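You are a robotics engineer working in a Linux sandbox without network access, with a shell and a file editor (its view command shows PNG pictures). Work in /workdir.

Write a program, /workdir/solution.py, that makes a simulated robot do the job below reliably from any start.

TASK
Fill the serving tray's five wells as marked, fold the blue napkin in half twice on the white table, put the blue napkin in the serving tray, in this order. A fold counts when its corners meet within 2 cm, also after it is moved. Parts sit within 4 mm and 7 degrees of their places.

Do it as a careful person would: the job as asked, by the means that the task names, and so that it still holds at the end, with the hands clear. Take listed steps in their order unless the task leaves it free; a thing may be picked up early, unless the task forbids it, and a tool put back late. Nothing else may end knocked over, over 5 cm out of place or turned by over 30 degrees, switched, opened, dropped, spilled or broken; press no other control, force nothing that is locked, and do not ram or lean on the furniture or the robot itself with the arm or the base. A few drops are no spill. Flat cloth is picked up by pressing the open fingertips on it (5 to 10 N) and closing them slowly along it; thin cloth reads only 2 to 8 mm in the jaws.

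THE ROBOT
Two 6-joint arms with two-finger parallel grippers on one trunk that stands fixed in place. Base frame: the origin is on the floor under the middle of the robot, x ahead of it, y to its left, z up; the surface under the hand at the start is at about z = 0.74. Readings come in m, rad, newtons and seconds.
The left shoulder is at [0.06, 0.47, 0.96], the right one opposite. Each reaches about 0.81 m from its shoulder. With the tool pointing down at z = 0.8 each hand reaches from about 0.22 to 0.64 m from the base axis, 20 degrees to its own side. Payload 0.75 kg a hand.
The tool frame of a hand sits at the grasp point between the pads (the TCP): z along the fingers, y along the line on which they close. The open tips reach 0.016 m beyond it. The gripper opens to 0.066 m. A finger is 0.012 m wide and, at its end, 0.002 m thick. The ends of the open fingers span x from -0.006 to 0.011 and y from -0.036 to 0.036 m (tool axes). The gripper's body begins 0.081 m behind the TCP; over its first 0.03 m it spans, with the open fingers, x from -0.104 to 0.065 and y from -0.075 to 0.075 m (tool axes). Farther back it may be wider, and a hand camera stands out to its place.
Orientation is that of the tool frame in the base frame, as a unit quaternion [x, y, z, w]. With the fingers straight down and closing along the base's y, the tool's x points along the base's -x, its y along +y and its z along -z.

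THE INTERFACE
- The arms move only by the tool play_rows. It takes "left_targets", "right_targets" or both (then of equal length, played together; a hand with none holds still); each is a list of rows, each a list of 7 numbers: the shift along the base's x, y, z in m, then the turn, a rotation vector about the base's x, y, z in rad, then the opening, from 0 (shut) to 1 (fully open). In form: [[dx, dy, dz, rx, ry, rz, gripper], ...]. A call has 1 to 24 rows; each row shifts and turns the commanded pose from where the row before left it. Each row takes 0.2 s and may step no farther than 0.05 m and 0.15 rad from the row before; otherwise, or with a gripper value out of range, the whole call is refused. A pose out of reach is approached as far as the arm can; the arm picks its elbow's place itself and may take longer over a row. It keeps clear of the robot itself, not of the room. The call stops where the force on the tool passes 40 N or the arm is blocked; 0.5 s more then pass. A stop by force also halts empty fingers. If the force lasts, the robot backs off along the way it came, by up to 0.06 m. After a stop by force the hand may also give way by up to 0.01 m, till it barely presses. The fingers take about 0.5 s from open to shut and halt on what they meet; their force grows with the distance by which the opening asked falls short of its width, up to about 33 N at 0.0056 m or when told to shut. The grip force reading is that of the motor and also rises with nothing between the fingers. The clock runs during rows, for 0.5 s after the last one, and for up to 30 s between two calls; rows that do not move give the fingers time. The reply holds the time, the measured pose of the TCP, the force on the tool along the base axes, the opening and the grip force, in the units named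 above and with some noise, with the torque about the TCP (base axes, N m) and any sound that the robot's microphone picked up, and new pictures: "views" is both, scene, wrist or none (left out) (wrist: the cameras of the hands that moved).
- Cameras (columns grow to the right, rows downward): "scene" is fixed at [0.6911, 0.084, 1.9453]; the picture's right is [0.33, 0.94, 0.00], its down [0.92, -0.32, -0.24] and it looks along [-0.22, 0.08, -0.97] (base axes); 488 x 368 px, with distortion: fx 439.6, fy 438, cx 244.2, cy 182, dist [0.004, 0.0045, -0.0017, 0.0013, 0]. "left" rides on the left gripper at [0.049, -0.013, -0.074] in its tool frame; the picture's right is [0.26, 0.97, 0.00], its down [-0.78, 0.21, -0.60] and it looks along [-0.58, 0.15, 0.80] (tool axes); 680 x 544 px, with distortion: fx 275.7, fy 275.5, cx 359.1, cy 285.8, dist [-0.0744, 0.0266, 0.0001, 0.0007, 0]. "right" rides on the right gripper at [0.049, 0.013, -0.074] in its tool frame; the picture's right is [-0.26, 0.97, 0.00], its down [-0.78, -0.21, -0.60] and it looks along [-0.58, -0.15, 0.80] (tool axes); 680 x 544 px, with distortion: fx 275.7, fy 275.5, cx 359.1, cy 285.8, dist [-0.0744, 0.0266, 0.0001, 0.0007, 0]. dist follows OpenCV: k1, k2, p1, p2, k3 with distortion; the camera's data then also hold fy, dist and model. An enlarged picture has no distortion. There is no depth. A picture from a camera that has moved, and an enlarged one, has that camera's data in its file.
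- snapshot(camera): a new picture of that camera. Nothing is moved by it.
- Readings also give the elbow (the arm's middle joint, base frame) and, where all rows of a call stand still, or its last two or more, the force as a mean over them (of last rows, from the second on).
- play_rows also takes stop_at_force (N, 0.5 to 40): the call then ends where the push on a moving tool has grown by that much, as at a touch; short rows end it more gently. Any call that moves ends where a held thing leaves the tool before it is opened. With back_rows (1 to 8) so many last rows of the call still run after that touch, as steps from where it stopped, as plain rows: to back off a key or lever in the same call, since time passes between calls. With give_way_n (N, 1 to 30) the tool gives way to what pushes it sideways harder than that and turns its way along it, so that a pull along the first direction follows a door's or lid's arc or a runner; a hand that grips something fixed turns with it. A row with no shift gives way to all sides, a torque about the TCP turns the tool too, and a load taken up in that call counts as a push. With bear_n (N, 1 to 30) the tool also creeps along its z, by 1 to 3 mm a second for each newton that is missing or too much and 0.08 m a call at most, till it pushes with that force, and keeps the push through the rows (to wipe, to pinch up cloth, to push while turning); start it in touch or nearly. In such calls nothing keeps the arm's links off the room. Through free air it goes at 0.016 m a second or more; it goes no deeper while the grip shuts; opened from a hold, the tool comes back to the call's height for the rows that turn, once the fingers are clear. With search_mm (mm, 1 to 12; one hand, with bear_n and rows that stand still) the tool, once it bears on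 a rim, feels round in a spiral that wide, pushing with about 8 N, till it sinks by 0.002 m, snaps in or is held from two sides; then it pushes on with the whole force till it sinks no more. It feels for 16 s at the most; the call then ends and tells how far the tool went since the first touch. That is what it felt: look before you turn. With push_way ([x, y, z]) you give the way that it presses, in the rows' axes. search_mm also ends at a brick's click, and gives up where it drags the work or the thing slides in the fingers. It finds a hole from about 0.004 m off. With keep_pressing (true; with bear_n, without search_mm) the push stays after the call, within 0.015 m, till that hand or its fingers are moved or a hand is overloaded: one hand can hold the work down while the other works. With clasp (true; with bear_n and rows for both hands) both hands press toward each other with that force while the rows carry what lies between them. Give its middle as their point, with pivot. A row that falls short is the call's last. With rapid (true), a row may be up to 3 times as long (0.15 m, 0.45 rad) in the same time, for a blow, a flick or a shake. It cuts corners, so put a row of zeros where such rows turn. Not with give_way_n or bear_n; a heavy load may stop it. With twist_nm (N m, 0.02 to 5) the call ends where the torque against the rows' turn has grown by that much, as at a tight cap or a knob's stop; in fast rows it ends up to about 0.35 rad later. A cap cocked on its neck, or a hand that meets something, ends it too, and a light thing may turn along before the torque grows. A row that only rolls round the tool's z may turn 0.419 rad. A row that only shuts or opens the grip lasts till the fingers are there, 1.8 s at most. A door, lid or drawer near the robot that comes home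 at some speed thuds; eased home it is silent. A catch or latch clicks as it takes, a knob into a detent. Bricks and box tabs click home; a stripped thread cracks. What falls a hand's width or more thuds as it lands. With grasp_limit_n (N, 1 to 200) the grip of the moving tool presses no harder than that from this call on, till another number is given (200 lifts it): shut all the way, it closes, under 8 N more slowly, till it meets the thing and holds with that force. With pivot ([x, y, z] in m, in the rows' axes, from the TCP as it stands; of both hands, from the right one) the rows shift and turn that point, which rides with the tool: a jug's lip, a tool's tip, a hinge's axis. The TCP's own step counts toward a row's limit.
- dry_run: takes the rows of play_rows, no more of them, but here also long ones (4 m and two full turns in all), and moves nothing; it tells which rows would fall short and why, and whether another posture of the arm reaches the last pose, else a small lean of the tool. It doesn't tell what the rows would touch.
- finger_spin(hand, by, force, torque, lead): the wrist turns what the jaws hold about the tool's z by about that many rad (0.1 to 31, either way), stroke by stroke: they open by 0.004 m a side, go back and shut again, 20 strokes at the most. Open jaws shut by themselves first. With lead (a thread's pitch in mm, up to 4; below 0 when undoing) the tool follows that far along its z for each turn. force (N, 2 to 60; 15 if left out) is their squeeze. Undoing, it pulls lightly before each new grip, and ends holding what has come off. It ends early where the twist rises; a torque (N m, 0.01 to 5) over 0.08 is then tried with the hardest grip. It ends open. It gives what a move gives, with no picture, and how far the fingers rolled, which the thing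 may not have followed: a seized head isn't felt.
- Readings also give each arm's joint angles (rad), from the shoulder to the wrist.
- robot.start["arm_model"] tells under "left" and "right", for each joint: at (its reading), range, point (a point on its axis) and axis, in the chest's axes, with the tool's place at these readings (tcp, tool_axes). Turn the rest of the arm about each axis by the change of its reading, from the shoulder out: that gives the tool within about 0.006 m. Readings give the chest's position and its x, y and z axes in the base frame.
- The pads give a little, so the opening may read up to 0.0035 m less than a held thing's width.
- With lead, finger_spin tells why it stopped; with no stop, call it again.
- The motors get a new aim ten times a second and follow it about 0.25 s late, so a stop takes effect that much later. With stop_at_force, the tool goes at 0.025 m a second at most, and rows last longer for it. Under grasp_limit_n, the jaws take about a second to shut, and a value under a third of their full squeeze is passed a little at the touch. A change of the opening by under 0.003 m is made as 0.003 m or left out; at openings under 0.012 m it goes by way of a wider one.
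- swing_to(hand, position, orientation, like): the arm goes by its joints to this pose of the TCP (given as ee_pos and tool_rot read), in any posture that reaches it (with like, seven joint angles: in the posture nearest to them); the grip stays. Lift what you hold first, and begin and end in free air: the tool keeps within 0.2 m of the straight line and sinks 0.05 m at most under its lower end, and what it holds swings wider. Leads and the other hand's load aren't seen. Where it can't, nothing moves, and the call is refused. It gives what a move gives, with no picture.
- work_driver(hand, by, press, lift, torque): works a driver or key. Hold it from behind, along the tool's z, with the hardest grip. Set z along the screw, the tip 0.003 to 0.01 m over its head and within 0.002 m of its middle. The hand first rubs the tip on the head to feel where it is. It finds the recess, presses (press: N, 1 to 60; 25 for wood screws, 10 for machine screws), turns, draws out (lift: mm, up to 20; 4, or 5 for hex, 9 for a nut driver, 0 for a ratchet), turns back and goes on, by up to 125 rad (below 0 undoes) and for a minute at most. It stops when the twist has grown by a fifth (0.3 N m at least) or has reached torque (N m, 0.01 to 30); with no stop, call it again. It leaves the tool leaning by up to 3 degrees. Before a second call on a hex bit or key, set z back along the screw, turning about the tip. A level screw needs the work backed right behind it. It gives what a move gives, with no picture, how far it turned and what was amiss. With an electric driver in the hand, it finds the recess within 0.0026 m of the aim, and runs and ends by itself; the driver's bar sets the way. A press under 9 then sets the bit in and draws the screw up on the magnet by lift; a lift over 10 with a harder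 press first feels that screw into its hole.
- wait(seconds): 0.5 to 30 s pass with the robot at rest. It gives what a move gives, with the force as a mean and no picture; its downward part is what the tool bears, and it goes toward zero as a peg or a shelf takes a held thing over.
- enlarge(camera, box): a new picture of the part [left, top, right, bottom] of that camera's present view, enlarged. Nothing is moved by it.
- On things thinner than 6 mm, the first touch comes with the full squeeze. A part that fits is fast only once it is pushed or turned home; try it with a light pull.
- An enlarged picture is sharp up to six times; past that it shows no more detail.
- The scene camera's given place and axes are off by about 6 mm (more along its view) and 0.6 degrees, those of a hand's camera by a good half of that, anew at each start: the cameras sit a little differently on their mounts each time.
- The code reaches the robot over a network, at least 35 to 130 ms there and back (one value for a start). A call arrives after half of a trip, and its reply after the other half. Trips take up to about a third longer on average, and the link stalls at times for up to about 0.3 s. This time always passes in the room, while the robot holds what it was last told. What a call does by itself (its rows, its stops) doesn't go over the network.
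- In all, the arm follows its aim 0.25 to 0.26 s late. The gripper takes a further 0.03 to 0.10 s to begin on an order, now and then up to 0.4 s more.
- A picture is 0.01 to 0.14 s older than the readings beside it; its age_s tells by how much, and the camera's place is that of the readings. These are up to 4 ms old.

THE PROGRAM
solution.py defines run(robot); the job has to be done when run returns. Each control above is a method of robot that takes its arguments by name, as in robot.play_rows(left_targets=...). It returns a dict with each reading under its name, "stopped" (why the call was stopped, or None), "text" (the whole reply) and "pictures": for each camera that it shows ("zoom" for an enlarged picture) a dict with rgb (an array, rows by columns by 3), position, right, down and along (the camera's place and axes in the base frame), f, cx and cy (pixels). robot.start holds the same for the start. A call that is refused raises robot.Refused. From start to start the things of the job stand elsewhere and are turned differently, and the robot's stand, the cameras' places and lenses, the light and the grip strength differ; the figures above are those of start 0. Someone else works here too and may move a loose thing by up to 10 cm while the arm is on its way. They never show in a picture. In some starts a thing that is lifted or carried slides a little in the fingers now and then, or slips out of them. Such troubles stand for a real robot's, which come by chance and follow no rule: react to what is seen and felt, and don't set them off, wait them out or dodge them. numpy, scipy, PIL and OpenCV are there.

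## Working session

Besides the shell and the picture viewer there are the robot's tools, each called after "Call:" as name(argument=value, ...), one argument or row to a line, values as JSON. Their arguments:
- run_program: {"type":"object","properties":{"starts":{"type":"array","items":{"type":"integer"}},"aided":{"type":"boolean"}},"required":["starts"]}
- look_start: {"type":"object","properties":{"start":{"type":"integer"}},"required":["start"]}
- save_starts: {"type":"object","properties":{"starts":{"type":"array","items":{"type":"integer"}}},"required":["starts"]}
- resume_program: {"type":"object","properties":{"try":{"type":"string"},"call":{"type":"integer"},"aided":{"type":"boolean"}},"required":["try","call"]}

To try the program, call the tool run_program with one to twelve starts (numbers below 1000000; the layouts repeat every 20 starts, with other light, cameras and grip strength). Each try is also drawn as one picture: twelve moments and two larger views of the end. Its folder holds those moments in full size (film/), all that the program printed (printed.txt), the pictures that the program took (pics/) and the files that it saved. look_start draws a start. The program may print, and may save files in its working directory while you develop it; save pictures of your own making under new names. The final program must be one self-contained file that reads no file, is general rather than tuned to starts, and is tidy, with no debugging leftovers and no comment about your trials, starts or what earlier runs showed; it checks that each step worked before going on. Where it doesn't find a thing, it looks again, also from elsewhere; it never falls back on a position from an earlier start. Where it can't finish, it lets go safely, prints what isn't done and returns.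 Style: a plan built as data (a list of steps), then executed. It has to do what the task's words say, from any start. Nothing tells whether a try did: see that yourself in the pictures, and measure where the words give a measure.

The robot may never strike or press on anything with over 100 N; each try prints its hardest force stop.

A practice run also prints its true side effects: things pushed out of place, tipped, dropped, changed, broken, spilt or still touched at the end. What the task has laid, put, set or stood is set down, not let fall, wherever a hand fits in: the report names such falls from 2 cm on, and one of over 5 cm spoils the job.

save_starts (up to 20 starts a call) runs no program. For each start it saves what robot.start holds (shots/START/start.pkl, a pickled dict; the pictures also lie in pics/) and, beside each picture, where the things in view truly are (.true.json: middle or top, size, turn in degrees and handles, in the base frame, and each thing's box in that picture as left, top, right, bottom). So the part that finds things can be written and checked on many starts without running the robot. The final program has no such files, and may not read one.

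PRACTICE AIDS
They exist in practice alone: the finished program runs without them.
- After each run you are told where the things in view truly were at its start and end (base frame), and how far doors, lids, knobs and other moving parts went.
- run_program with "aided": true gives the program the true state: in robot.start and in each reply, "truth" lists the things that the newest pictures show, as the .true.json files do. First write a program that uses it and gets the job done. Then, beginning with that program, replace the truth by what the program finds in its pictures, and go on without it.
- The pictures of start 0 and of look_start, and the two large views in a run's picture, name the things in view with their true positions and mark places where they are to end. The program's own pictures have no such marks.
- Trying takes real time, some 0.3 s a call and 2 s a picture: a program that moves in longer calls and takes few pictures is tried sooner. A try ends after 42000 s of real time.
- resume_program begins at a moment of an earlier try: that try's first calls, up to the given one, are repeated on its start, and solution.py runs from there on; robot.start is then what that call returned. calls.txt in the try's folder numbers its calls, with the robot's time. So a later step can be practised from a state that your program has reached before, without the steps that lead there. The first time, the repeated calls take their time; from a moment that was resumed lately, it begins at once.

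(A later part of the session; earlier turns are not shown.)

```bash
cd /workdir && cat dev/base.py dev/e6.py
```

```text
PARK = {"left": pose([0.24, 0.56, 1.0], pointing_down(0.0)), "right": pose([0.24, -0.50, 1.0], pointing_down(0.0))}
DOWN = [0, 0, -1]
def table_points(low=(0.24, -0.34), high=(0.72, 0.24)):
    return grid([low[0], high[0]], [low[1], high[1]], [TABLE_Z])
def park(body, arms, yaw=0.0):
    body.move({a: [a.leaning(raised(a.tool @ pose([0, 0, -0.03]), max(0, 0.90 - a.tool[2, 3])), spare=0.015), pose(PARK[a.name][:3, 3], pointing_down(yaw * (1 if a.name == "right" else -1)))] for a in arms}, step=0.049)
def look(body, tag, height=CLOTH_Z, points=None):
    c = Cloth(body.scene_view(table_points() if points is None else points), height); nap(tag)
    f, sides = c.box(); note("seen", 1e3 * f[:2, 3], np.degrees(heading(f[:3, 0])).round(1), 1e3 * sides, round(c.share, 3), len(c.squares)); return c
class Grip:
    def __init__(s, tool, opening, inward=None, sweep=0.0, tilt=(0, 0), hover=0.012):
        s.tool, s.opening, s.inward, s.sweep, s.tilt, s.hover = tool, opening, np.zeros(3) if inward is None else inward, sweep, np.radians(tilt), hover
    def at(s, share):
        """pose when the fingers have come this share of their way"""
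        angle = s.tilt[0] + share * (s.tilt[1] - s.tilt[0])
        return nudged(s.tool, np.r_[s.inward * s.sweep * share * s.opening / 2, angle * np.cross(s.inward, UP)], apply(s.tool, TIP))
def pinch(body, cloth, grips, force, tilt=0.9, via=None, lift=0.04, rows=11):
    body.move({a: (via or {}).get(a, []) + [a.leaning(raised(g.at(0), 0.08), g.tool[:3, 1], 0.004)] for a, g in grips.items()}, {a: g.opening for a, g in grips.items()}, rest=1, views="wrist")
    for a in grips: a.take_bearings(body.hand_view(a), lambda eye: cloth.edges)
    goals = {}
    for a, g in grips.items():
        t = g.at(0); out = level(a.bearing(t[:3, 3]))
        goals[a] = nudged(t, np.r_[UP * g.hover - (0.0015 + 0.00045 * force) * out, np.radians(tilt) * np.cross(UP, out)], apply(t, TIP))
    body.settle(goals, within=(0.0015, 0.006), tries=3)
    body.grip({a: g.opening for a, g in grips.items()}, rows=10, bear_n=force, push_way=DOWN, views="wrist")
    for a, g in grips.items():
        t = g.at(0); e = gap(t, a.tool); note("pressed", a.name, 1e3 * e[:3], np.degrees(e[3:]))
    ways, widths = {}, {}
    for a, g in grips.items():
        widths[a] = list(np.linspace(g.opening, 0.013, rows + 1)[1:]) + [0.0] * 4
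        ways[a] = [nudged(a.aim, gap(g.at(0), g.at(1 - w / g.opening))) @ pose([0.001 * ((i + 1) % 2), 0, 0]) for i, w in enumerate(widths[a])]
    body.play(ways, widths, bear_n=force, push_way=DOWN, views="wrist")
    for a, g in grips.items():
        e = gap(g.at(1), a.tool); note("closed", a.name, 1e3 * e[:3], np.degrees(e[3:]), "WIDTH", round(a.width * 1e3, 1))
    nap("closed")
    body.move({a: raised(a.tool, lift) for a in grips}, step=0.02, rest=1, views="wrist")
    for a in grips: a.aim = a.reading
    return all(a.width > 0.0012 for a in grips)
def carry(body, spots, origin, end, length, roll, extra=0.03, over=0.0, ratio=1.18, release=0.02, taut=0.0, hook=None):
    rel = {a: inverse(origin) @ t for a, t in spots.items()}
    rel = {a: pose(t[:3, 3] + [0, np.sign(t[1, 3]) * taut / 2, 0], t) for a, t in rel.items()}
    def at(frame): return {a: a.leaning(frame @ rel[a], spare=0.012) for a in spots}
    def go(frames, step, **k):
        poses = [at(f) for f in frames]; body.move({a: [p[a] for p in poses] for a in spots}, step=step, **k)
    def back(d, h, r=0.0): return end @ pose([-d, 0, h], turn([0, r, 0]))
    run = ratio * length + extra; high = length + 0.02 + over
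    top = raised(pose(origin[:3, 3] + [-0.02, 0, 0], origin), high); start = back(run, high, roll / 2)
    go([between(origin, top, 0.5), top] + [between(top, start, k / 4) for k in range(1, 5)], 0.025, rest=2, views="both"); nap("hanging")
    if hook: hook()
    down = [back(run, length + 0.02, roll / 2)] * (over > 0)
    go(down + [back((run + extra) / 2, length / 2 + 0.017, roll * 0.75), back(extra, 0.014, roll), back(0, 0.004, roll)], 0.018, rest=1)
    for a in spots: a.aim = a.reading
    go([back(0, 0.012, roll)], 0.02, rest=1, views="both"); nap("laid")
    for a in spots: a.aim = a.reading
    body.grip({a: release for a in spots})
    go([back(-0.022, 0.018, roll / 2), back(-0.03, 0.05), back(-0.02, 0.1)], 0.015, views="wrist")
def run(robot):
    try: trial(robot)
    except Trouble as t: say("TROUBLE", t)
def corners(): return np.array(TRUTH["blue napkin"]["own_corners"]) * 1e3
def worst(tag):
    if not TRUTH: return 0
    c = corners(); w = np.linalg.norm(c[:, None] - c, axis=2).max(); say("WORST", tag, round(w), (c - c.mean(0)).round().astype(int)[:, :2].tolist()); return w
def fold1(body, end, opening=0.047, taut=0.0, yaw1=0.0):
    L, R = body.left, body.right
    park(body, (L, R), 0.8); c = look(body, "start"); w = Weave(c); map_truth(c)
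    pts = {a: apply(w.frame, w.at(0.0, side * (HALF_SIDE - 0.018))) for a, side in ((L, 1), (R, -1))}
    across = heading(pts[R] - pts[L]); spots = {}
    for a, yaw in ((L, across), (R, across + np.pi)):
        t = tip_at(pts[a], pointing_down(yaw)); spots[a] = a.leaning(t, t[:3, 1], 0.012)
    if not pinch(body, c, {a: Grip(t, opening) for a, t in spots.items()}, 4): raise Trouble("FAILED pinch 1")
    carry(body, spots, flat((pts[L] + pts[R]) / 2, across - np.pi / 2), flat(end, np.pi + yaw1), 0.181 - opening / 2, np.radians(15), taut=taut)
    return w

SEEN = [np.eye(3)[:2]]
def corner_of(outline, frame, signs, reach=0.035):
    local = apply(inverse(frame), outline)[:, :2] * signs
    near = local[np.linalg.norm(local - local[local.sum(1).argmax()], axis=1) < reach]
    return apply(frame, np.r_[near.max(0) * signs, 0])
def map_truth(c):
    if not TRUTH: return
    f = c.box()[0]; seen = np.array([corner_of(c.outline, f, np.array(s), 0.01)[:2] for s in ((-1, 1), (-1, -1), (1, -1), (1, 1))])
    SEEN[0] = cv2.estimateAffinePartial2D(corners()[:, :2] / 1e3, seen, method=cv2.LMEDS)[0]
    note("truth map residual", 1e3 * (seen_corners()[:, :2] - seen).ravel())
def seen_corners():
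    c = corners() / 1e3; return np.c_[np.c_[c[:, :2], np.ones(4)] @ SEEN[0].T, c[:, 2]]
HAND_BOXES = np.array([[[-0.026, -0.076, -0.098], [0.026, 0.076, -0.068]], [[-0.106, -0.023, -0.135], [-0.03, 0.023, -0.092]], [[0.02, -0.03, -0.088], [0.066, 0.03, -0.062]],
                       [[-0.03, -0.03, -0.23], [0.03, 0.03, -0.098]], [[-0.027, -0.06, -0.068], [0.027, 0.06, -0.04]]])
HAND_POINTS = np.concatenate([grid(*np.linspace(low, high, 5).T) for low, high in HAND_BOXES])
def clearance(one, other):
    p = apply(inverse(one) @ other, HAND_POINTS)[:, None]
    return np.linalg.norm(np.maximum(np.maximum(HAND_BOXES[:, 0] - p, p - HAND_BOXES[:, 1]), 0), axis=2).min()
def keep(name, view):
    pickle.dump({k: (v.astype(np.uint8) if k == "rgb" else v) for k, v in view.__dict__.items() if k != "_blurred"}, open(f"{name}.pkl", "wb"))
def corner_grip(arm, corner, along, side, kind, layers, facing, lean=0.0, sweep=0.0):
    """kind: 1 along the diagonal, 2 across the end edge, 3 across the diagonal; returns the grip and the held pose"""
    diagonal = unit(along + side); tilt = np.array([1.0, 2.0]) * 1.5 * layers
    if kind == 1: inward, inner, opening = -diagonal, corner - 0.050 * diagonal, 0.058
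    if kind == 2: inward, inner, opening = -along, corner - 0.040 * along - 0.017 * side, 0.050
    if kind == 4: inward = -unit(along + 0.45 * side); inner, opening = corner - 0.036 * along - 0.026 * side, 0.052
    if kind == 3: inward, inner, opening, tilt, sweep = unit(along - side), corner - 0.030 * diagonal, 0.065, 0 * tilt, 0
    middle = inner - inward * opening / 2 * (kind != 3)
    yaw = heading(inward) + np.pi / 2; yaw += np.pi * (np.cos(yaw - facing) < 0)
    t = tip_at(middle + UP * 0.0005 * layers, pointing_down(yaw, lean)); t = arm.leaning(t, t[:3, 1], 0.012)
    g = Grip(t, opening, inward, sweep, np.minimum(tilt, 10), hover=0.012 + 0.002 * layers)
    g.held = pose(t[:3, 3] + inner - middle, t); g.spread = -inward * (kind != 3)
    return g
def caught(grip_arm, which):
    tip = apply(grip_arm.tool, TIP); c = seen_corners()[which]
    note("corners from the tip", (1e3 * (c - tip)).round().astype(int).tolist(), "width", round(1e3 * grip_arm.width, 1))
    return bool((c[:, 2] > tip[2] - 0.028).all() and (np.linalg.norm(c - tip, axis=1) < 0.05).all())
def let_go(body, grips, tools, opening=0.04):
    shares = np.linspace(0, 1, 6)[1:]
    ways = {a: [nudged(a.aim, np.r_[g.spread * s * opening / 2, 0, 0, 0]) @ pose([0.001 * (i % 2), 0, 0]) for i, s in enumerate(shares)] for a, g in grips.items()}
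    body.play(ways, {a: list(np.linspace(0.014, opening, 5)) for a in grips}, views="wrist"); nap("opened")
    body.move({a: [raised(a.tool, 0.02), a.leaning(raised(a.tool, 0.09))] for a in grips}, step=0.02)
def approach(body, nears, goals):
    """comes to the goals without turning back, making up for the lag seen on the way"""
    body.move(nears, step=0.02, rest=1)
    ways = {}
    for a, goal in goals.items():
        lag = gap(a.reading, a.aim); note("lag", a.name, 1e3 * lag[:3], np.degrees(lag[3:]))
        ways[a] = straight(a.aim, nudged(a.reading_for(goal), lag), 0.012); ways[a] += ways[a][-1:]
    body.play(ways, views="wrist")
    for a, goal in goals.items(): e = gap(goal, a.tool); note("arrived", a.name, 1e3 * e[:3], np.degrees(e[3:]))
def plan2(L, R, outline, frame, kind, rkind, sweep):
    along, across = frame[:3, 1], frame[:3, 0]
    far, near = corner_of(outline, frame, np.array([1, 1])), corner_of(outline, frame, np.array([-1, 1]))
    grips = {L: corner_grip(L, far, along, across, kind, 2, heading(across) + {1: -0.8, 2: 0, 3: -2.4}[kind], np.radians({1: -10, 2: -8, 3: 18}[kind]), sweep=sweep),
             R: corner_grip(R, near, along, -across, rkind, 3, heading(across), np.radians(24), sweep=sweep)}
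    origin = flat((far + near) / 2, heading(far - near) + np.pi / 2)
    return grips, origin, far
def apart(tools, least=0.05):
    tools = {a: a.leaning(t, spare=0.012) for a, t in tools.items()}
    for _ in range(15):
        if len(tools) < 2 or clearance(*tools.values()) > least: break
        tips = [apply(t, TIP) for t in tools.values()]; axis = unit(np.cross(UP, tips[0] - tips[1]))
        for (a, t), tip, way in zip(list(tools.items()), tips, (1, -1)):
            option = nudged(t, np.r_[0, 0, 0, axis * way * 0.03], tip)
            if a.span(option) < LONGEST_SPAN - 0.008 and option[2, 2] < -0.8: tools[a] = option
    return tools
def zway(origin, end, inset=0.04):
    free = 0.362 - inset
    def back(x, h): return end @ pose([x + inset, 0, h])
    top = back(0.015, free + 0.025)
    up = [origin @ pose([-0.015, 0, 0.06]), raised(between(origin @ pose([-0.1, 0, 0]), flat(top[:3, 3], heading(top[:3, 0])), 0.15), 0.2), raised(between(origin @ pose([-0.1, 0, 0]), flat(top[:3, 3], heading(top[:3, 0])), 0.5), free + 0.01), top]
    down = [back(0.0, free + 0.005), back(-0.11, 0.235), back(-0.215, 0.148)]
    over = [back(-0.17, 0.135), back(-0.125, 0.118), back(-0.085, 0.085)]
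    return up, down, over
def trial(robot):
    s = start_number(); body = Body(Spy(robot)); L, R = body.left, body.right
    kind, force, rkind, sweep, last = 1 + s % 3, (5, 9)[s % 2], (2, 4)[s // 2 % 2], 0.6 * (s // 4 % 2), 1 + (s + s // 3) % 3
    say("VARIANT", kind, force, rkind, sweep, last)
    way = [L.aim] + [pose([0.45, 0.2, 0.95], pointing_down(np.radians(y))) for y in (0, 45, 75, 90, 105, 120, 130)]
    note(robot.dry_run(left_targets=[np.r_[gap(p, q), 1].tolist() for p, q in zip(way, way[1:])])["text"][-300:])
    fold1(body, (0.36, -0.095), yaw1=np.radians(10))
    for attempt in range(3):
        park(body, (L, R), 0.0); c = look(body, "fold1", TABLE_Z + 0.0035, table_points((0.24, -0.32), (0.6, 0.2)))
        grips, origin, far = plan2(L, R, c.outline, c.box()[0], kind, rkind, sweep)
        note("corner", 1e3 * far, "truth", (1e3 * seen_corners()[[0, 3], :2]).ravel(), "clear", round(1e3 * clearance(grips[L].at(0), grips[R].at(0))))
        via = {L: [pose([0.48, 0.25, 0.92], grips[L].tool)], R: [pose([0.30, -0.2, 0.92], grips[R].tool)]}
        pinch(body, c, grips, force, via=via, lift=0.06); nap("lifted")
        good = caught(L, [0, 3]) and R.width > 0.0012; say("PINCH2", kind, force, sweep, good, "right", rkind, round(1e3 * R.width, 1))
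        if good: break
        body.move({a: raised(g.held, 0.004) for a, g in grips.items()}, step=0.02); let_go(body, grips, None); kind = kind % 3 + 1
    else: return
    rel = {a: inverse(origin) @ g.held for a, g in grips.items()}
    end = flat((0.315, 0.0), np.radians(178))
    def at(frame): return apart({a: frame @ rel[a] for a in rel})
    def go(frames, step, **k):
        poses = [at(f) for f in frames]; body.move({a: [p[a] for p in poses] for a in rel}, step=step, **k)
    up, down, over = zway(origin, end)
    go(up[1:], 0.03, rest=2, views="both"); nap("hanging")
    go(down, 0.02, views="wrist"); nap("half laid")
    go(over, 0.02, rest=1, views="both"); nap("over")
    for a in rel: keep("over_" + a.name, body.hand_view(a))
    keep("over_scene", body.scene_view(table_points((0.24, -0.16), (0.56, 0.16))))
    target = apply(end, np.r_[(apply(inverse(end), seen_corners()[[1, 2]])[:, :2] * [1, -1]).max(0) * [1, -1], 0])
    own = apply(end @ inverse(origin), far); note("target", 1e3 * target, "nominal", 1e3 * own, "tools", *[1e3 * a.tool[:3, 3] for a in rel])
    end = pose(end[:3, 3] + target - own, end)
    approach(body, at(end @ pose([-0.015, 0, 0.045])), at(raised(end, 0.012))); nap("laid")
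    for a in rel: keep("laid_" + a.name, body.hand_view(a))
    for a, g in grips.items(): g.spread = (end @ inverse(origin))[:3, :3] @ g.spread
    let_go(body, grips, None)
    for attempt in range(3):
        park(body, (L, R) if attempt == 0 else (L,), 0.0); c = look(body, "fold2", TABLE_Z + 0.006, table_points((0.26, -0.16), (0.58, 0.16)))
        if worst("fold2") > 45: return
        frame = c.box()[0]; corner = corner_of(c.outline, frame, np.array([-1, 1]))
        g = corner_grip(L, corner, -frame[:3, 0], frame[:3, 1], last, 4, np.radians({1: 45, 2: -90, 3: -45}[last]), sweep=sweep)
        pinch(body, c, {L: g}, force, lift=0.06); nap("lifted")
        good = caught(L, [0, 1, 2, 3]); say("PINCH4", last, force, sweep, good)
        if good: break
        body.move({L: raised(g.held, 0.008)}, step=0.02); let_go(body, {L: g}, None); last = last % 3 + 1
    else: return
    origin = flat(corner, heading(frame[:3, 1] - frame[:3, 0])); rel = {L: inverse(origin) @ g.held}; end = flat((0.29, 0.05), np.pi)
    body.move({R: tip_at(np.array([0.44, -0.3, 0.87]), pointing_down(np.radians(80), np.radians(15)))})
    go([origin @ pose([-0.06, 0, 0.15]), origin @ pose([-0.12, 0, 0.25]), end @ pose([-0.24, 0, 0.25])], 0.03, rest=2, views="both"); nap("hanging"); body.hand_view(R)
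    go([end @ pose([-0.235, 0, 0.22]), end @ pose([-0.11, 0, 0.115]), end @ pose([-0.02, 0, 0.02]), end @ pose([0, 0, 0.008])], 0.02, rest=1, views="both"); nap("laid")
    g.spread = (end @ inverse(origin))[:3, :3] @ g.spread; let_go(body, {L: g}, None)
    park(body, (L,)); look(body, "moved", TABLE_Z + 0.007, table_points((0.24, -0.12), (0.62, 0.24))); worst("moved")
```

```bash
cd /workdir && cat src/a_geom.py src/b_arm.py
```

```text
"""Fills the serving tray's wells, folds the napkin twice and lays it in the tray."""
import re

import cv2
import numpy as np
from scipy import ndimage
from scipy.optimize import least_squares
from scipy.spatial.transform import Rotation

HANDS = ("left", "right")
UP = np.array([0.0, 0.0, 1.0])
TABLE_Z = 0.74


# ---------------------------------------------------------------- geometry

def turn(vector):
    return Rotation.from_rotvec(vector).as_matrix()


def turn_vector(matrix):
    return Rotation.from_matrix(matrix[:3, :3]).as_rotvec()


def pose(position=(0, 0, 0), axes=None):
    result = np.eye(4)
    result[:3, 3] = position
    if axes is not None:
        result[:3, :3] = axes[:3, :3]
    return result


def inverse(frame):
    return pose(-frame[:3, :3].T @ frame[:3, 3], frame[:3, :3].T)


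def apply(frame, points):
    return np.asarray(points, float) @ frame[:3, :3].T + frame[:3, 3]


def nudged(frame, step, pivot=None):
    """The frame shifted by step[:3] and turned by step[3:] about the pivot (default: its origin)."""
    pivot = frame[:3, 3] if pivot is None else pivot
    rotation = turn(step[3:6])
    return pose(pivot + step[:3] + rotation @ (frame[:3, 3] - pivot), rotation @ frame[:3, :3])


def gap(frame, other):
    """The step that takes the frame to the other one."""
    return np.r_[other[:3, 3] - frame[:3, 3], turn_vector(other[:3, :3] @ frame[:3, :3].T)]


def unit(vectors):
    return vectors / (np.linalg.norm(vectors, axis=-1, keepdims=True) + 1e-12)


def heading(vector):
    return np.arctan2(vector[1], vector[0])


def level(angle):
    return np.array([np.cos(angle), np.sin(angle), 0.0])


def wrap(angle):
    return (angle + np.pi) % (2 * np.pi) - np.pi


def pointing_down(yaw, lean=0.0):
    """Tool axes with the hand camera facing along yaw and the fingers leaning that way."""
    return turn(UP * yaw) @ turn([0, -lean, 0]) @ np.diag([-1.0, 1.0, -1.0])


def grid(*axes):
    return np.stack(np.meshgrid(*axes, indexing="ij"), -1).reshape(-1, len(axes))


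# ---------------------------------------------------------------- pictures

class View:
    """A picture together with its lens and the place of its camera."""

    def __init__(self, picture):
        self.rgb = np.asarray(picture["rgb"], np.float32)
        self.size = np.array(self.rgb.shape[1::-1])
        axes = np.stack([picture["right"], picture["down"], picture["along"]], 1)
        self.camera = pose(picture["position"], Rotation.from_matrix(axes).as_matrix())
        self.focal = np.array([picture["f"], picture.get("fy", picture["f"])])
        self.middle = np.array([picture["cx"], picture["cy"]])
        self.dist = np.array(picture.get("dist", np.zeros(5)), float)
        self.hidden = np.zeros(self.rgb.shape[:2], np.uint8)
        self.white = np.percentile(self.rgb[::4, ::4, 1], 95)
        self._blurred = {}

    def project(self, points, camera=None):
        local = apply(inverse(self.camera if camera is None else camera), points)
        return self.pixels(local)

    def pixels(self, local):
        depth = np.maximum(local[..., 2], 0.3 * np.linalg.norm(local, axis=-1))
        x, y = local[..., 0] / depth, local[..., 1] / depth
        k1, k2, p1, p2, k3 = self.dist
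        r = x * x + y * y
        gain = 1 + r * (k1 + r * (k2 + r * k3))
        bent = np.stack([x * gain + 2 * p1 * x * y + p2 * (r + 2 * x * x),
                         y * gain + p1 * (r + 2 * y * y) + 2 * p2 * x * y], -1)
        return bent * self.focal + self.middle

    def on_plane(self, pixels, height, camera=None):
        camera = self.camera if camera is None else camera
        flat = (np.asarray(pixels, float).reshape(-1, 1, 2) - self.middle) / self.focal
        flat = cv2.undistortPoints(flat, np.eye(3), self.dist).reshape(-1, 2)
        rays = np.c_[flat, np.ones(len(flat))] @ camera[:3, :3].T
        return camera[:3, 3] + rays * ((height - camera[2, 3]) / rays[:, 2:])

    def sees(self, pixels, margin=3):
        inside = ((pixels > margin) & (pixels < self.size - 1 - margin)).all(-1)
        index = np.clip(pixels, 0, self.size - 1).astype(int)
        return inside & (self.hidden[index[..., 1], index[..., 0]] == 0)

    def colour(self, pixels, blur=0.7):
        if blur not in self._blurred:
            self._blurred[blur] = cv2.GaussianBlur(self.rgb, (0, 0), blur)
        return sample(self._blurred[blur], pixels)


def sample(image, pixels):
    """The image's values at these pixel positions, interpolated."""
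    flat = np.asarray(pixels, np.float32).reshape(-1, 2)
    padded = np.pad(flat, ((0, -len(flat) % 1024 or 1024 * (len(flat) == 0)), (0, 0))).reshape(-1, 1024, 2)
    values = cv2.remap(image, padded, None, cv2.INTER_LINEAR, borderMode=cv2.BORDER_REPLICATE)
    return values.reshape(-1, *image.shape[2:])[:len(flat)].reshape(*np.shape(pixels)[:-1], *image.shape[2:])


class Edges:
    """Points on a thing's edges, each with its direction and its look.

    A look is the change of log colour from the edge's left to its right, then the least brightness of its lighter
    side as a share of the picture's white.
    """

    def __init__(self, points=(), tangents=(), looks=()):
        self.points, self.tangents = np.reshape(points, (-1, 3)), np.reshape(tangents, (-1, 3))
        self.looks = np.reshape(looks, (-1, 4))

    def __len__(self):
        return len(self.points)

    def __add__(self, other):
        return Edges(np.r_[self.points, other.points], np.r_[self.tangents, other.tangents],
                     np.r_[self.looks, other.looks])

    def __getitem__(self, index):
        return Edges(self.points[index], self.tangents[index], self.looks[index])

    def moved(self, frame):
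        return Edges(apply(frame, self.points), self.tangents @ frame[:3, :3].T, self.looks)

    @staticmethod
    def line(start, end, look, count):
        start, end = np.array(start, float), np.array(end, float)
        shares = (np.arange(count)[:, None] + 1) / (count + 1)
        return Edges(start + shares * (end - start), [unit(end - start)] * count, [look] * count)

    @staticmethod
    def circle(middle, radius, look, count):
        angles = np.arange(count) * 2 * np.pi / count
        radial = np.stack([np.cos(angles), np.sin(angles), 0 * angles], 1)
        return Edges(middle + radius * radial, np.cross(UP, radial), [look] * count)

    def in_picture(self, view, camera):
        """Pixel positions, and the unit normals that point to each edge's right."""
        pixels = view.project(self.points, camera)
        along = unit(view.project(self.points + 1e-4 * self.tangents, camera) - pixels)
        return pixels, np.stack([-along[:, 1], along[:, 0]], 1)


def likeness(view, left, right, looks):
    """Near 1 where the colours left and right of an edge have the expected look, 0 or less where they don't."""
    seen, expected = np.log((right + 8) / (left + 8)), looks[..., :3]
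    dot = np.einsum("...i,...i", seen, expected)
    power = (expected ** 2).sum(-1)
    astray = np.maximum(np.einsum("...i,...i", seen, seen) - dot ** 2 / power, 0) / power
    score = np.clip(dot / power, -0.3, 1.0) - 1.5 * np.minimum(np.sqrt(astray), 0.4) * (dot > 0)
    light = np.maximum(left[..., 1], right[..., 1]) >= looks[..., 3] * view.white
    return np.where(light, score, np.minimum(score, 0))


def locate_edges(view, edges, camera, radius):
    """Where each edge lies in the picture, sought along its normal; also which were in view and which were found."""
    pixels, normals = edges.in_picture(view, camera)
    offsets = np.arange(-radius - 2, radius + 2.01, 0.5)
    colours = view.colour(pixels[:, None] + normals[:, None] * offsets[:, None])
    score = likeness(view, colours[:, :-8], colours[:, 8:], edges.looks[:, None])
    slope = np.maximum(((colours[:, 6:-2] - colours[:, 2:-6]) * unit(edges.looks[:, None, :3])).sum(-1), 0)
    offsets = offsets[4:-4]
    merit = np.maximum(score, 0) * np.sqrt(slope) * np.exp(-0.5 * (offsets / (radius + 1)) ** 2)
    best = merit.argmax(1)
    near = slope * (abs(offsets - offsets[best][:, None]) <= 2)
    weights = np.maximum(near - 0.6 * near.max(1, keepdims=True), 0) + 1e-9 * (offsets == offsets[best][:, None])
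    shift = (weights * offsets).sum(1) / weights.sum(1)
    visible = view.sees(pixels + 3 * normals) & view.sees(pixels - 3 * normals)
    found = visible & (score[np.arange(len(best)), best] > 0.25) & (abs(shift) < radius - 0.25)
    return pixels + normals * shift[:, None], normals, visible, found


class Fit:
    """Parameters refined till a model's edges lie on those of a picture.

    edges_at(parameters) gives the edges and camera_at(parameters) the camera's pose among them. The parameters are
    scaled so that each is expected to be about 1 or less, and are held toward zero by that much.
    """

    def __init__(self, view, edges_at, camera_at, guess, radii=(8, 5, 3, 3)):
        x = np.array(guess, float)
        for radius in radii:
            targets, normals, visible, found = locate_edges(view, edges_at(x), camera_at(x), radius)

            def misfit(y):
                return ((view.project(edges_at(y).points, camera_at(y)) - targets) * normals).sum(1)[found]

            errors = misfit(x)
            slopes = np.stack([(misfit(x + 1e-3 * row) - errors) * 1e3 for row in np.eye(len(x))], 1)
            for _ in range(4):
                weights = 1 / (1 + (errors / (0.25 * radius)) ** 2) / 1.5 ** 2
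                normal = slopes.T @ (slopes * weights[:, None]) + np.eye(len(x))
                x -= np.linalg.solve(normal, slopes.T @ (weights * errors) + x)
                errors = misfit(x)
        self.x, self.covariance = x, np.linalg.inv(normal)
        self.count = int((abs(errors) < 1.2).sum())
        self.share = self.count / max(visible.sum(), 1)


def best_camera(view, edges, camera, pivot, steps, width):
    """Of the camera's poses after these steps about the pivot, the one under which the edges match best."""
    edges = edges[view.sees(view.project(edges.points, camera), -20)]
    if len(edges) < 10:
        return camera
    edges = edges[::len(edges) // 200 + 1]
    _, normals = edges.in_picture(view, camera)
    scores = []
    for chunk in np.array_split(steps, len(steps) // 400 + 1):
        turns = Rotation.from_rotvec(chunk[:, 3:]).as_matrix()
        places = pivot + chunk[:, :3] + turns @ (camera[:3, 3] - pivot)
        pixels = view.pixels((edges.points - places[:, None]) @ (turns @ camera[:3, :3]))
        left, right = (view.colour(pixels + side * width * normals, width / 2) for side in (-1, 1))
        scores.append((likeness(view, left, right, edges.looks) * view.sees(pixels)).sum(1))
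    return nudged(camera, steps[np.concatenate(scores).argmax()], pivot)


# ---------------------------------------------------------------- the arms

FULL_OPENING = 0.066
TIP = np.array([0.0035, 0.0, 0.016])
FINGER_OUTLINE = np.array([[0.01593, 0.01748, -0.02], [0.00856, 0.0005, 0.01757],
                           [-0.00134, 0.00007, 0.01647], [-0.02433, 0.00638, -0.048]])
FINGER_LOOK = (1.0, 0.9, 0.9, 0.0)
MOVING_JOINTS = [0, 1, 3, 4, 5, 6]
LONGEST_SPAN = 0.586


class Trouble(Exception):
    """A step did not work out."""


def finger_outlines(width):
    return [(FINGER_OUTLINE + [0, width / 2, 0]) * [1, side, 1] for side in (-1, 1)]


def finger_edges(width):
    edges = Edges()
    for outline in finger_outlines(width):
        for index, count in enumerate((14, 5, 20)):
            ends = outline[index:index + 2]
            edges += Edges.line(*(ends if outline[0, 1] > 0 else ends[::-1]), FINGER_LOOK, count)
    return edges


class Arm:
    """One arm: its kinematics, and what the pictures have shown of how its tool truly lies.

    The error of the readings is put down to offsets of the six joints, of the tool on the wrist, and of the whole arm
    in the scene camera's frame. Each fitted hand picture refines these offsets.
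    """

    SPREAD = np.r_[0.012, 0.012, 0.015, 0.03, 0.025, 0.04, [0.001] * 3, 0.004, 0.004, 0.01, 0.015, 0.015, 0.002, 0.012]
    UNEXPLAINED = np.r_[[0.001] * 3, [0.003] * 3]

    def __init__(self, name, start):
        self.name = name
        model = start["arm_model"][name]
        chest = pose(start["chest position"], np.array(start["chest axes"]).T)
        self.joint_points = apply(chest, np.array(model["point"])[MOVING_JOINTS])
        self.joint_axes = unit(np.array(model["axis"])[MOVING_JOINTS] @ chest[:3, :3].T)
        self.rest_angles = np.array(model["at"])[MOVING_JOINTS]
        self.limits = np.array(model["range"])[MOVING_JOINTS]
        self.rest_tool = chest @ pose(model["tcp"], Rotation.from_matrix(np.array(model["tool_axes"]).T).as_matrix())
        self.shoulder = self.joint_points[1]
        self.wrist = apply(inverse(self.rest_tool), self.joint_points[4])
        self.offsets = np.zeros(len(self.SPREAD))
        self.covariance = np.diag(self.SPREAD ** 2)
        self.extra = np.zeros(6)
        self.read(start)
        self.aim, self.opening = self.reading, min(self.width, FULL_OPENING)
        self.mount = inverse(self.reading) @ View(start["pictures"][name]).camera
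        self.mount_share = 0.5

    def read(self, reply):
        name = self.name
        self.reading = pose(reply[name + "_ee_pos"], Rotation.from_quat(reply[name + "_tool_rot"]).as_matrix())
        self.angles = np.array(reply[name + "_joint angles"])[MOVING_JOINTS]
        self.width = reply[name + "_width"]
        self.force = np.array(reply.get(name + "_mean force", reply[name + "_contact_force"]))
        self.torque = np.array(reply[name + "_wrist_torque"])

    def rows(self, plan):
        """The rows of play_rows for a list of readings with their openings; too long a step is made up later."""
        rows, aim = [], self.aim
        for reading, width in plan:
            step = gap(aim, reading)
            step /= max(1.0, np.linalg.norm(step[:3]) / 0.0495, np.linalg.norm(step[3:]) / 0.148)
            rows.append([*step.tolist(), float(np.clip(width / FULL_OPENING, 0, 1))])
            aim = nudged(aim, step)
        return rows

    def kinematics(self, angles):
        """The tool's pose at these joint angles, and how it moves with each of them."""
        frame, axes, points = np.eye(4), [], []
        for axis, point, change in zip(self.joint_axes, self.joint_points, angles - self.rest_angles):
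            axes.append(frame[:3, :3] @ axis)
            points.append(apply(frame, point))
            rotation = cv2.Rodrigues(axis * change)[0]
            frame = frame @ pose(point - rotation @ point, rotation)
        tool = frame @ self.rest_tool
        return tool, np.r_[np.cross(axes, tool[:3, 3] - points).T, np.transpose(axes)]

    def angles_for(self, tool):
        """The joint angles that give this pose, with the elbow up and the wrist not flipped."""
        reach = apply(tool, self.wrist) - self.shoulder
        rest_reach = self.joint_points[4] - self.shoulder
        swing = wrap(heading(reach) - heading(rest_reach)) * self.joint_axes[0, 2]
        angles = np.r_[self.rest_angles[0] + swing, 0.3, 1.6, 0.0, 1.2, 0.0]
        angles[5] = turn_vector(tool[:3, :3] @ self.kinematics(angles)[0][:3, :3].T) @ self.kinematics(angles)[1][3:, 5]
        for _ in range(12):
            reached, slopes = self.kinematics(angles)
            step = np.linalg.solve(slopes.T @ slopes + 1e-5 * np.eye(6), slopes.T @ gap(reached, tool))
            angles = angles + step / max(1.0, 2.5 * abs(step).max())
            if abs(step).max() < 1e-3:
                break
        return angles

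    def span(self, tool):
        """How far the arm is stretched; a wrist below the shoulder counts for more, as the shoulder nears its stop."""
        reach = apply(tool, self.wrist) - self.shoulder
        return np.linalg.norm(reach) + 0.28 * max(0.0, -reach[2])

    def bearing(self, point):
        return heading(point - self.shoulder)

    def reaches(self, tool, spare=0.0):
        if self.span(tool) > LONGEST_SPAN - spare:
            return False
        angles = self.angles_for(tool)
        return bool((angles > self.limits[:, 0] + 0.12).all() and (angles < self.limits[:, 1] - 0.12).all())

    def leaning(self, tool, axis=None, spare=0.0):
        """This pose, leant about the fingertips (and about the axis, if given) just enough to be in reach."""
        tip = apply(tool, TIP)
        axis = np.cross(UP, level(self.bearing(tip))) if axis is None else axis
        options = [nudged(tool, np.r_[0, 0, 0, axis * angle * way], tip)
                   for angle in np.arange(0, 1.0, 0.01) for way in (1, -1)]
        fitting = [option for option in options if self.span(option) <= LONGEST_SPAN - spare]
        return fitting[0] if fitting else min(options, key=self.span)

    def effects(self, reading, angles):
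        """How each of the offsets shifts and turns the tool."""
        axes = np.kron(np.eye(2), reading[:3, :3])
        about_up = np.r_[np.cross(UP, reading[:3, 3] - [0.5, 0.1, 0]), UP]
        return np.c_[self.kinematics(angles)[1], axes, np.eye(6)[:, :3], about_up]

    @property
    def tool(self):
        """Where the tool truly is."""
        return nudged(self.reading, self.effects(self.reading, self.angles) @ self.offsets + self.extra)

    def reading_for(self, tool):
        """The reading at which the tool truly has this pose."""
        error = self.effects(tool, self.angles_for(tool)) @ self.offsets + self.extra
        return nudged(tool, -error)

    def run_up(self, reading):
        """A pose just short of this one for every joint; coming from there, friction holds the arm back alike."""
        slopes = self.kinematics(self.angles_for(reading))[1]
        sideways = -np.sign(slopes[:3, 0] @ slopes[:3, 3])
        return nudged(reading, -slopes @ np.radians([0.9, 2.2, -1.5, 2.0 * sideways, -2.2, 2.0]))

    def find_mount(self, view):
        """Finds where the hand camera sits on the tool from the outline of the fingers."""
        edges = finger_edges(self.width)
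        across, along = np.arange(-0.010, 0.0101, 0.0014), np.arange(-0.018, 0.0181, 0.003)
        shifts = grid(across, across, along) @ self.mount[:3, :3].T
        rough = best_camera(view, edges, self.mount, np.zeros(3), np.c_[shifts, 0 * shifts], 4)
        spread = np.r_[[0.006] * 3, [0.005] * 3]
        fit = Fit(view, lambda x: edges, lambda x: nudged(self.mount, x * spread), gap(self.mount, rough) / spread)
        if fit.share > self.mount_share and fit.count > 40:
            self.mount, self.mount_share = nudged(self.mount, fit.x * spread), fit.share

    def view(self, picture):
        """A hand picture with the camera's true pose as far as known, and the fingers marked as hiding the rest."""
        view = View(picture)
        if self.mount_share < 0.75 and self.width > 0.06:
            self.find_mount(view)
        view.camera = self.tool @ self.mount
        for back, tip, far_tip, root in finger_outlines(self.width):
            outline = np.r_[np.linspace(tip + 1.8 * (back - tip), tip, 8),
                            np.linspace(far_tip, far_tip + 1.3 * (root - far_tip), 8)]
            pixels = view.project(outline, self.mount)
            border = view.size[0] * (tip[1] > 0)
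            rest = [[pixels[-1, 0], 2 * view.size[1]], [border, 2 * view.size[1]], [border, pixels[0, 1]]]
            cv2.fillPoly(view.hidden, [np.r_[pixels, rest].astype(np.int32)], 1)
        view.hidden = cv2.dilate(view.hidden, np.ones((5, 5)))
        return view

    def take_bearings(self, view, edges_from, least=50):
        """Refines the offsets from known edges in a hand picture; edges_from(eye) gives those seen from there."""
        effects = self.effects(self.reading, self.angles)
        root = np.linalg.cholesky(self.covariance)
        steps = np.c_[effects @ root, np.diag(self.UNEXPLAINED)]
        expected = effects @ self.offsets
        tool = nudged(self.reading, expected)
        camera, guess = tool @ self.mount, np.zeros(steps.shape[1])
        edges = edges_from(camera[:3, 3])
        doubt = np.linalg.norm(steps, axis=1)
        if doubt[3:].max() > 0.012 or doubt[:3].max() > 0.004:
            shifts, turns = np.arange(-0.036, 0.0361, 0.006), np.arange(-0.12, 0.121, 0.03)
            rough = best_camera(view, edges, camera, tool[:3, 3], grid(shifts, shifts, [0], [0], [0], turns), 5)
            shifts, turns = np.array([-0.005, 0, 0.005]), np.arange(-0.03, 0.031, 0.015)
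            rough = best_camera(view, edges, rough, tool[:3, 3], grid(shifts, shifts, shifts, turns, turns, turns), 3)
            guess = np.linalg.pinv(steps) @ gap(tool, rough @ inverse(self.mount))
        fit = Fit(view, lambda x: edges, lambda x: nudged(self.reading, expected + steps @ x) @ self.mount, guess)
        note("bearings", self.name, fit.count, round(fit.share, 2), round(np.linalg.norm(fit.x), 1), 1e3 * (steps @ fit.x))
        if fit.count < least or fit.share < 0.6 or np.linalg.norm(fit.x) > 6:
            return False
        size = len(self.offsets)
        self.offsets = self.offsets + root @ fit.x[:size]
        self.covariance = root @ fit.covariance[:size, :size] @ root.T + np.diag((0.01 * self.SPREAD) ** 2)
        self.extra = self.UNEXPLAINED * fit.x[size:]
        view.camera = self.tool @ self.mount
        return True


def between(start, end, share):
    return nudged(start, share * gap(start, end))


def straight(start, end, step):
    """Poses from after start up to end, no farther apart than step."""
    way = gap(start, end)
    count = int(max(1, np.ceil(np.linalg.norm(way[:3]) / step), np.ceil(np.linalg.norm(way[3:]) / 0.14)))
    return [nudged(start, way * (index + 1) / count) for index in range(count)]


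def raised(tool, height):
    return pose(tool[:3, 3] + UP * height, tool)


def tip_at(point, axes):
    """The tool pose that puts the middle between the fingertips at this point."""
    return pose(point - axes[:3, :3] @ TIP, axes)


class Body:
    """The robot: moves its arms to true poses and takes its pictures."""

    def __init__(self, robot):
        self.robot = robot
        self.arms = {name: Arm(name, robot.start) for name in HANDS}
        self.left, self.right = self.arms["left"], self.arms["right"]
        self.overview = View(robot.start["pictures"]["scene"])
        self.pictures = {}
        for arm in self.arms.values():
            arm.view(robot.start["pictures"][arm.name])

    def play(self, ways, openings=None, **options):
        """Plays a list of readings for each arm, a row each; returns why the arms stopped early, if they did.

        An arm's opening is one number, reached gradually, or a list with one for each row. Where an arm falls a
        little short of a row, the remaining rows are played all the same.
        """
        count = max(len(way) for way in ways.values())
        plans = {}
        for arm, way in ways.items():
            opening = (openings or {}).get(arm, arm.opening)
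            widths = opening if np.ndim(opening) else np.linspace(arm.opening, opening, count + 1)[1:]
            plans[arm] = list(zip(way + way[-1:] * (count - len(way)), widths))
        done = 0
        while done < count:
            last = min(done + 24, count)
            rows = {arm.name + "_targets": arm.rows(plan[done:last]) for arm, plan in plans.items()}
            reply = self.robot.play_rows(**rows, **{key: value for key, value in options.items()
                                                    if last == count or key != "views"})
            short = re.search(r"out of reach.*?row (\d+)", reply["text"])
            done = done + int(short.group(1)) if short else last
            self.pictures = reply["pictures"]
            for arm in self.arms.values():
                arm.read(reply)
            trace(self, reply, plans)
            for arm, plan in plans.items():
                arm.aim, arm.opening = plan[done - 1]
                lag = np.linalg.norm(gap(arm.reading, arm.aim)[:3])
                if short and lag > 0.04:
                    arm.aim = arm.reading
                    raise Trouble("a pose is out of the arm's reach")
                if reply["stopped"] or lag > 0.025 or "bear_n" in options or f"{arm.name} hand out of" in reply["text"]:
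                    arm.aim = arm.reading
            if reply["stopped"]:
                return reply["stopped"]
        return None

    def route(self, arm, tools, step):
        way = [arm.aim]
        for tool in tools:
            way += straight(way[-1], arm.reading_for(tool), step)
        return way[1:]

    def move(self, goals, openings=None, step=0.045, rest=0, **options):
        """Moves each arm through its true pose or list of them; the arms start together."""
        ways = {arm: self.route(arm, goal if isinstance(goal, list) else [goal], step) for arm, goal in goals.items()}
        return self.play({arm: way + way[-1:] * rest for arm, way in ways.items()}, openings, **options)

    def grip(self, openings, rows=1, **options):
        return self.play({arm: [arm.aim] * rows for arm in openings}, openings, **options)

    def settle(self, goals, via=None, openings=None, within=(0.0007, 0.006), tries=3, **options):
        """Brings the arms to their true poses despite the joints' friction, by way of the poses in via."""
        readings = {arm: arm.reading_for(goal) for arm, goal in goals.items()}
        for attempt in range(tries):
            ways = {}
            for arm, reading in readings.items():
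                way = [arm.aim] + self.route(arm, (via or {}).get(arm, []) if attempt == 0 else [], 0.045)
                start = arm.run_up(reading)
                ways[arm] = way[1:] + straight(way[-1], start, 0.045) + [start, between(start, reading, 0.6), reading, reading]
            stopped = self.play(ways, openings, **(options if tries == 1 else {}))
            if stopped:
                raise Trouble(f"an arm was stopped on its way ({stopped})")
            errors = {arm: gap(arm.reading, reading) for arm, reading in readings.items()}
            for arm in readings:
                note("settle", arm.name, 1e3 * errors[arm][:3], np.degrees(errors[arm][3:]))
                arm.aim = arm.reading
            readings = {arm: readings[arm] for arm, error in errors.items()
                        if np.linalg.norm(error[:3]) > within[0] or np.linalg.norm(error[3:]) > within[1]}
            if not readings:
                break

    def hand_view(self, arm):
        """What the hand camera shows now."""
        if arm.name not in self.pictures:
            self.pictures.update(self.robot.snapshot(camera=arm.name)["pictures"])
        return arm.view(self.pictures[arm.name])

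    def scene_view(self, points=None):
        """A new picture from the scene camera, enlarged round the points if there are any."""
        if points is None:
            return View(self.robot.snapshot(camera="scene")["pictures"]["scene"])
        pixels = self.overview.project(points)
        low = np.clip(pixels.min(0), 0, self.overview.size - 20)
        high = np.clip(pixels.max(0), low + 20, self.overview.size)
        return View(self.robot.enlarge(camera="scene", box=[int(v) for v in (*low, *high)])["pictures"]["zoom"])
```

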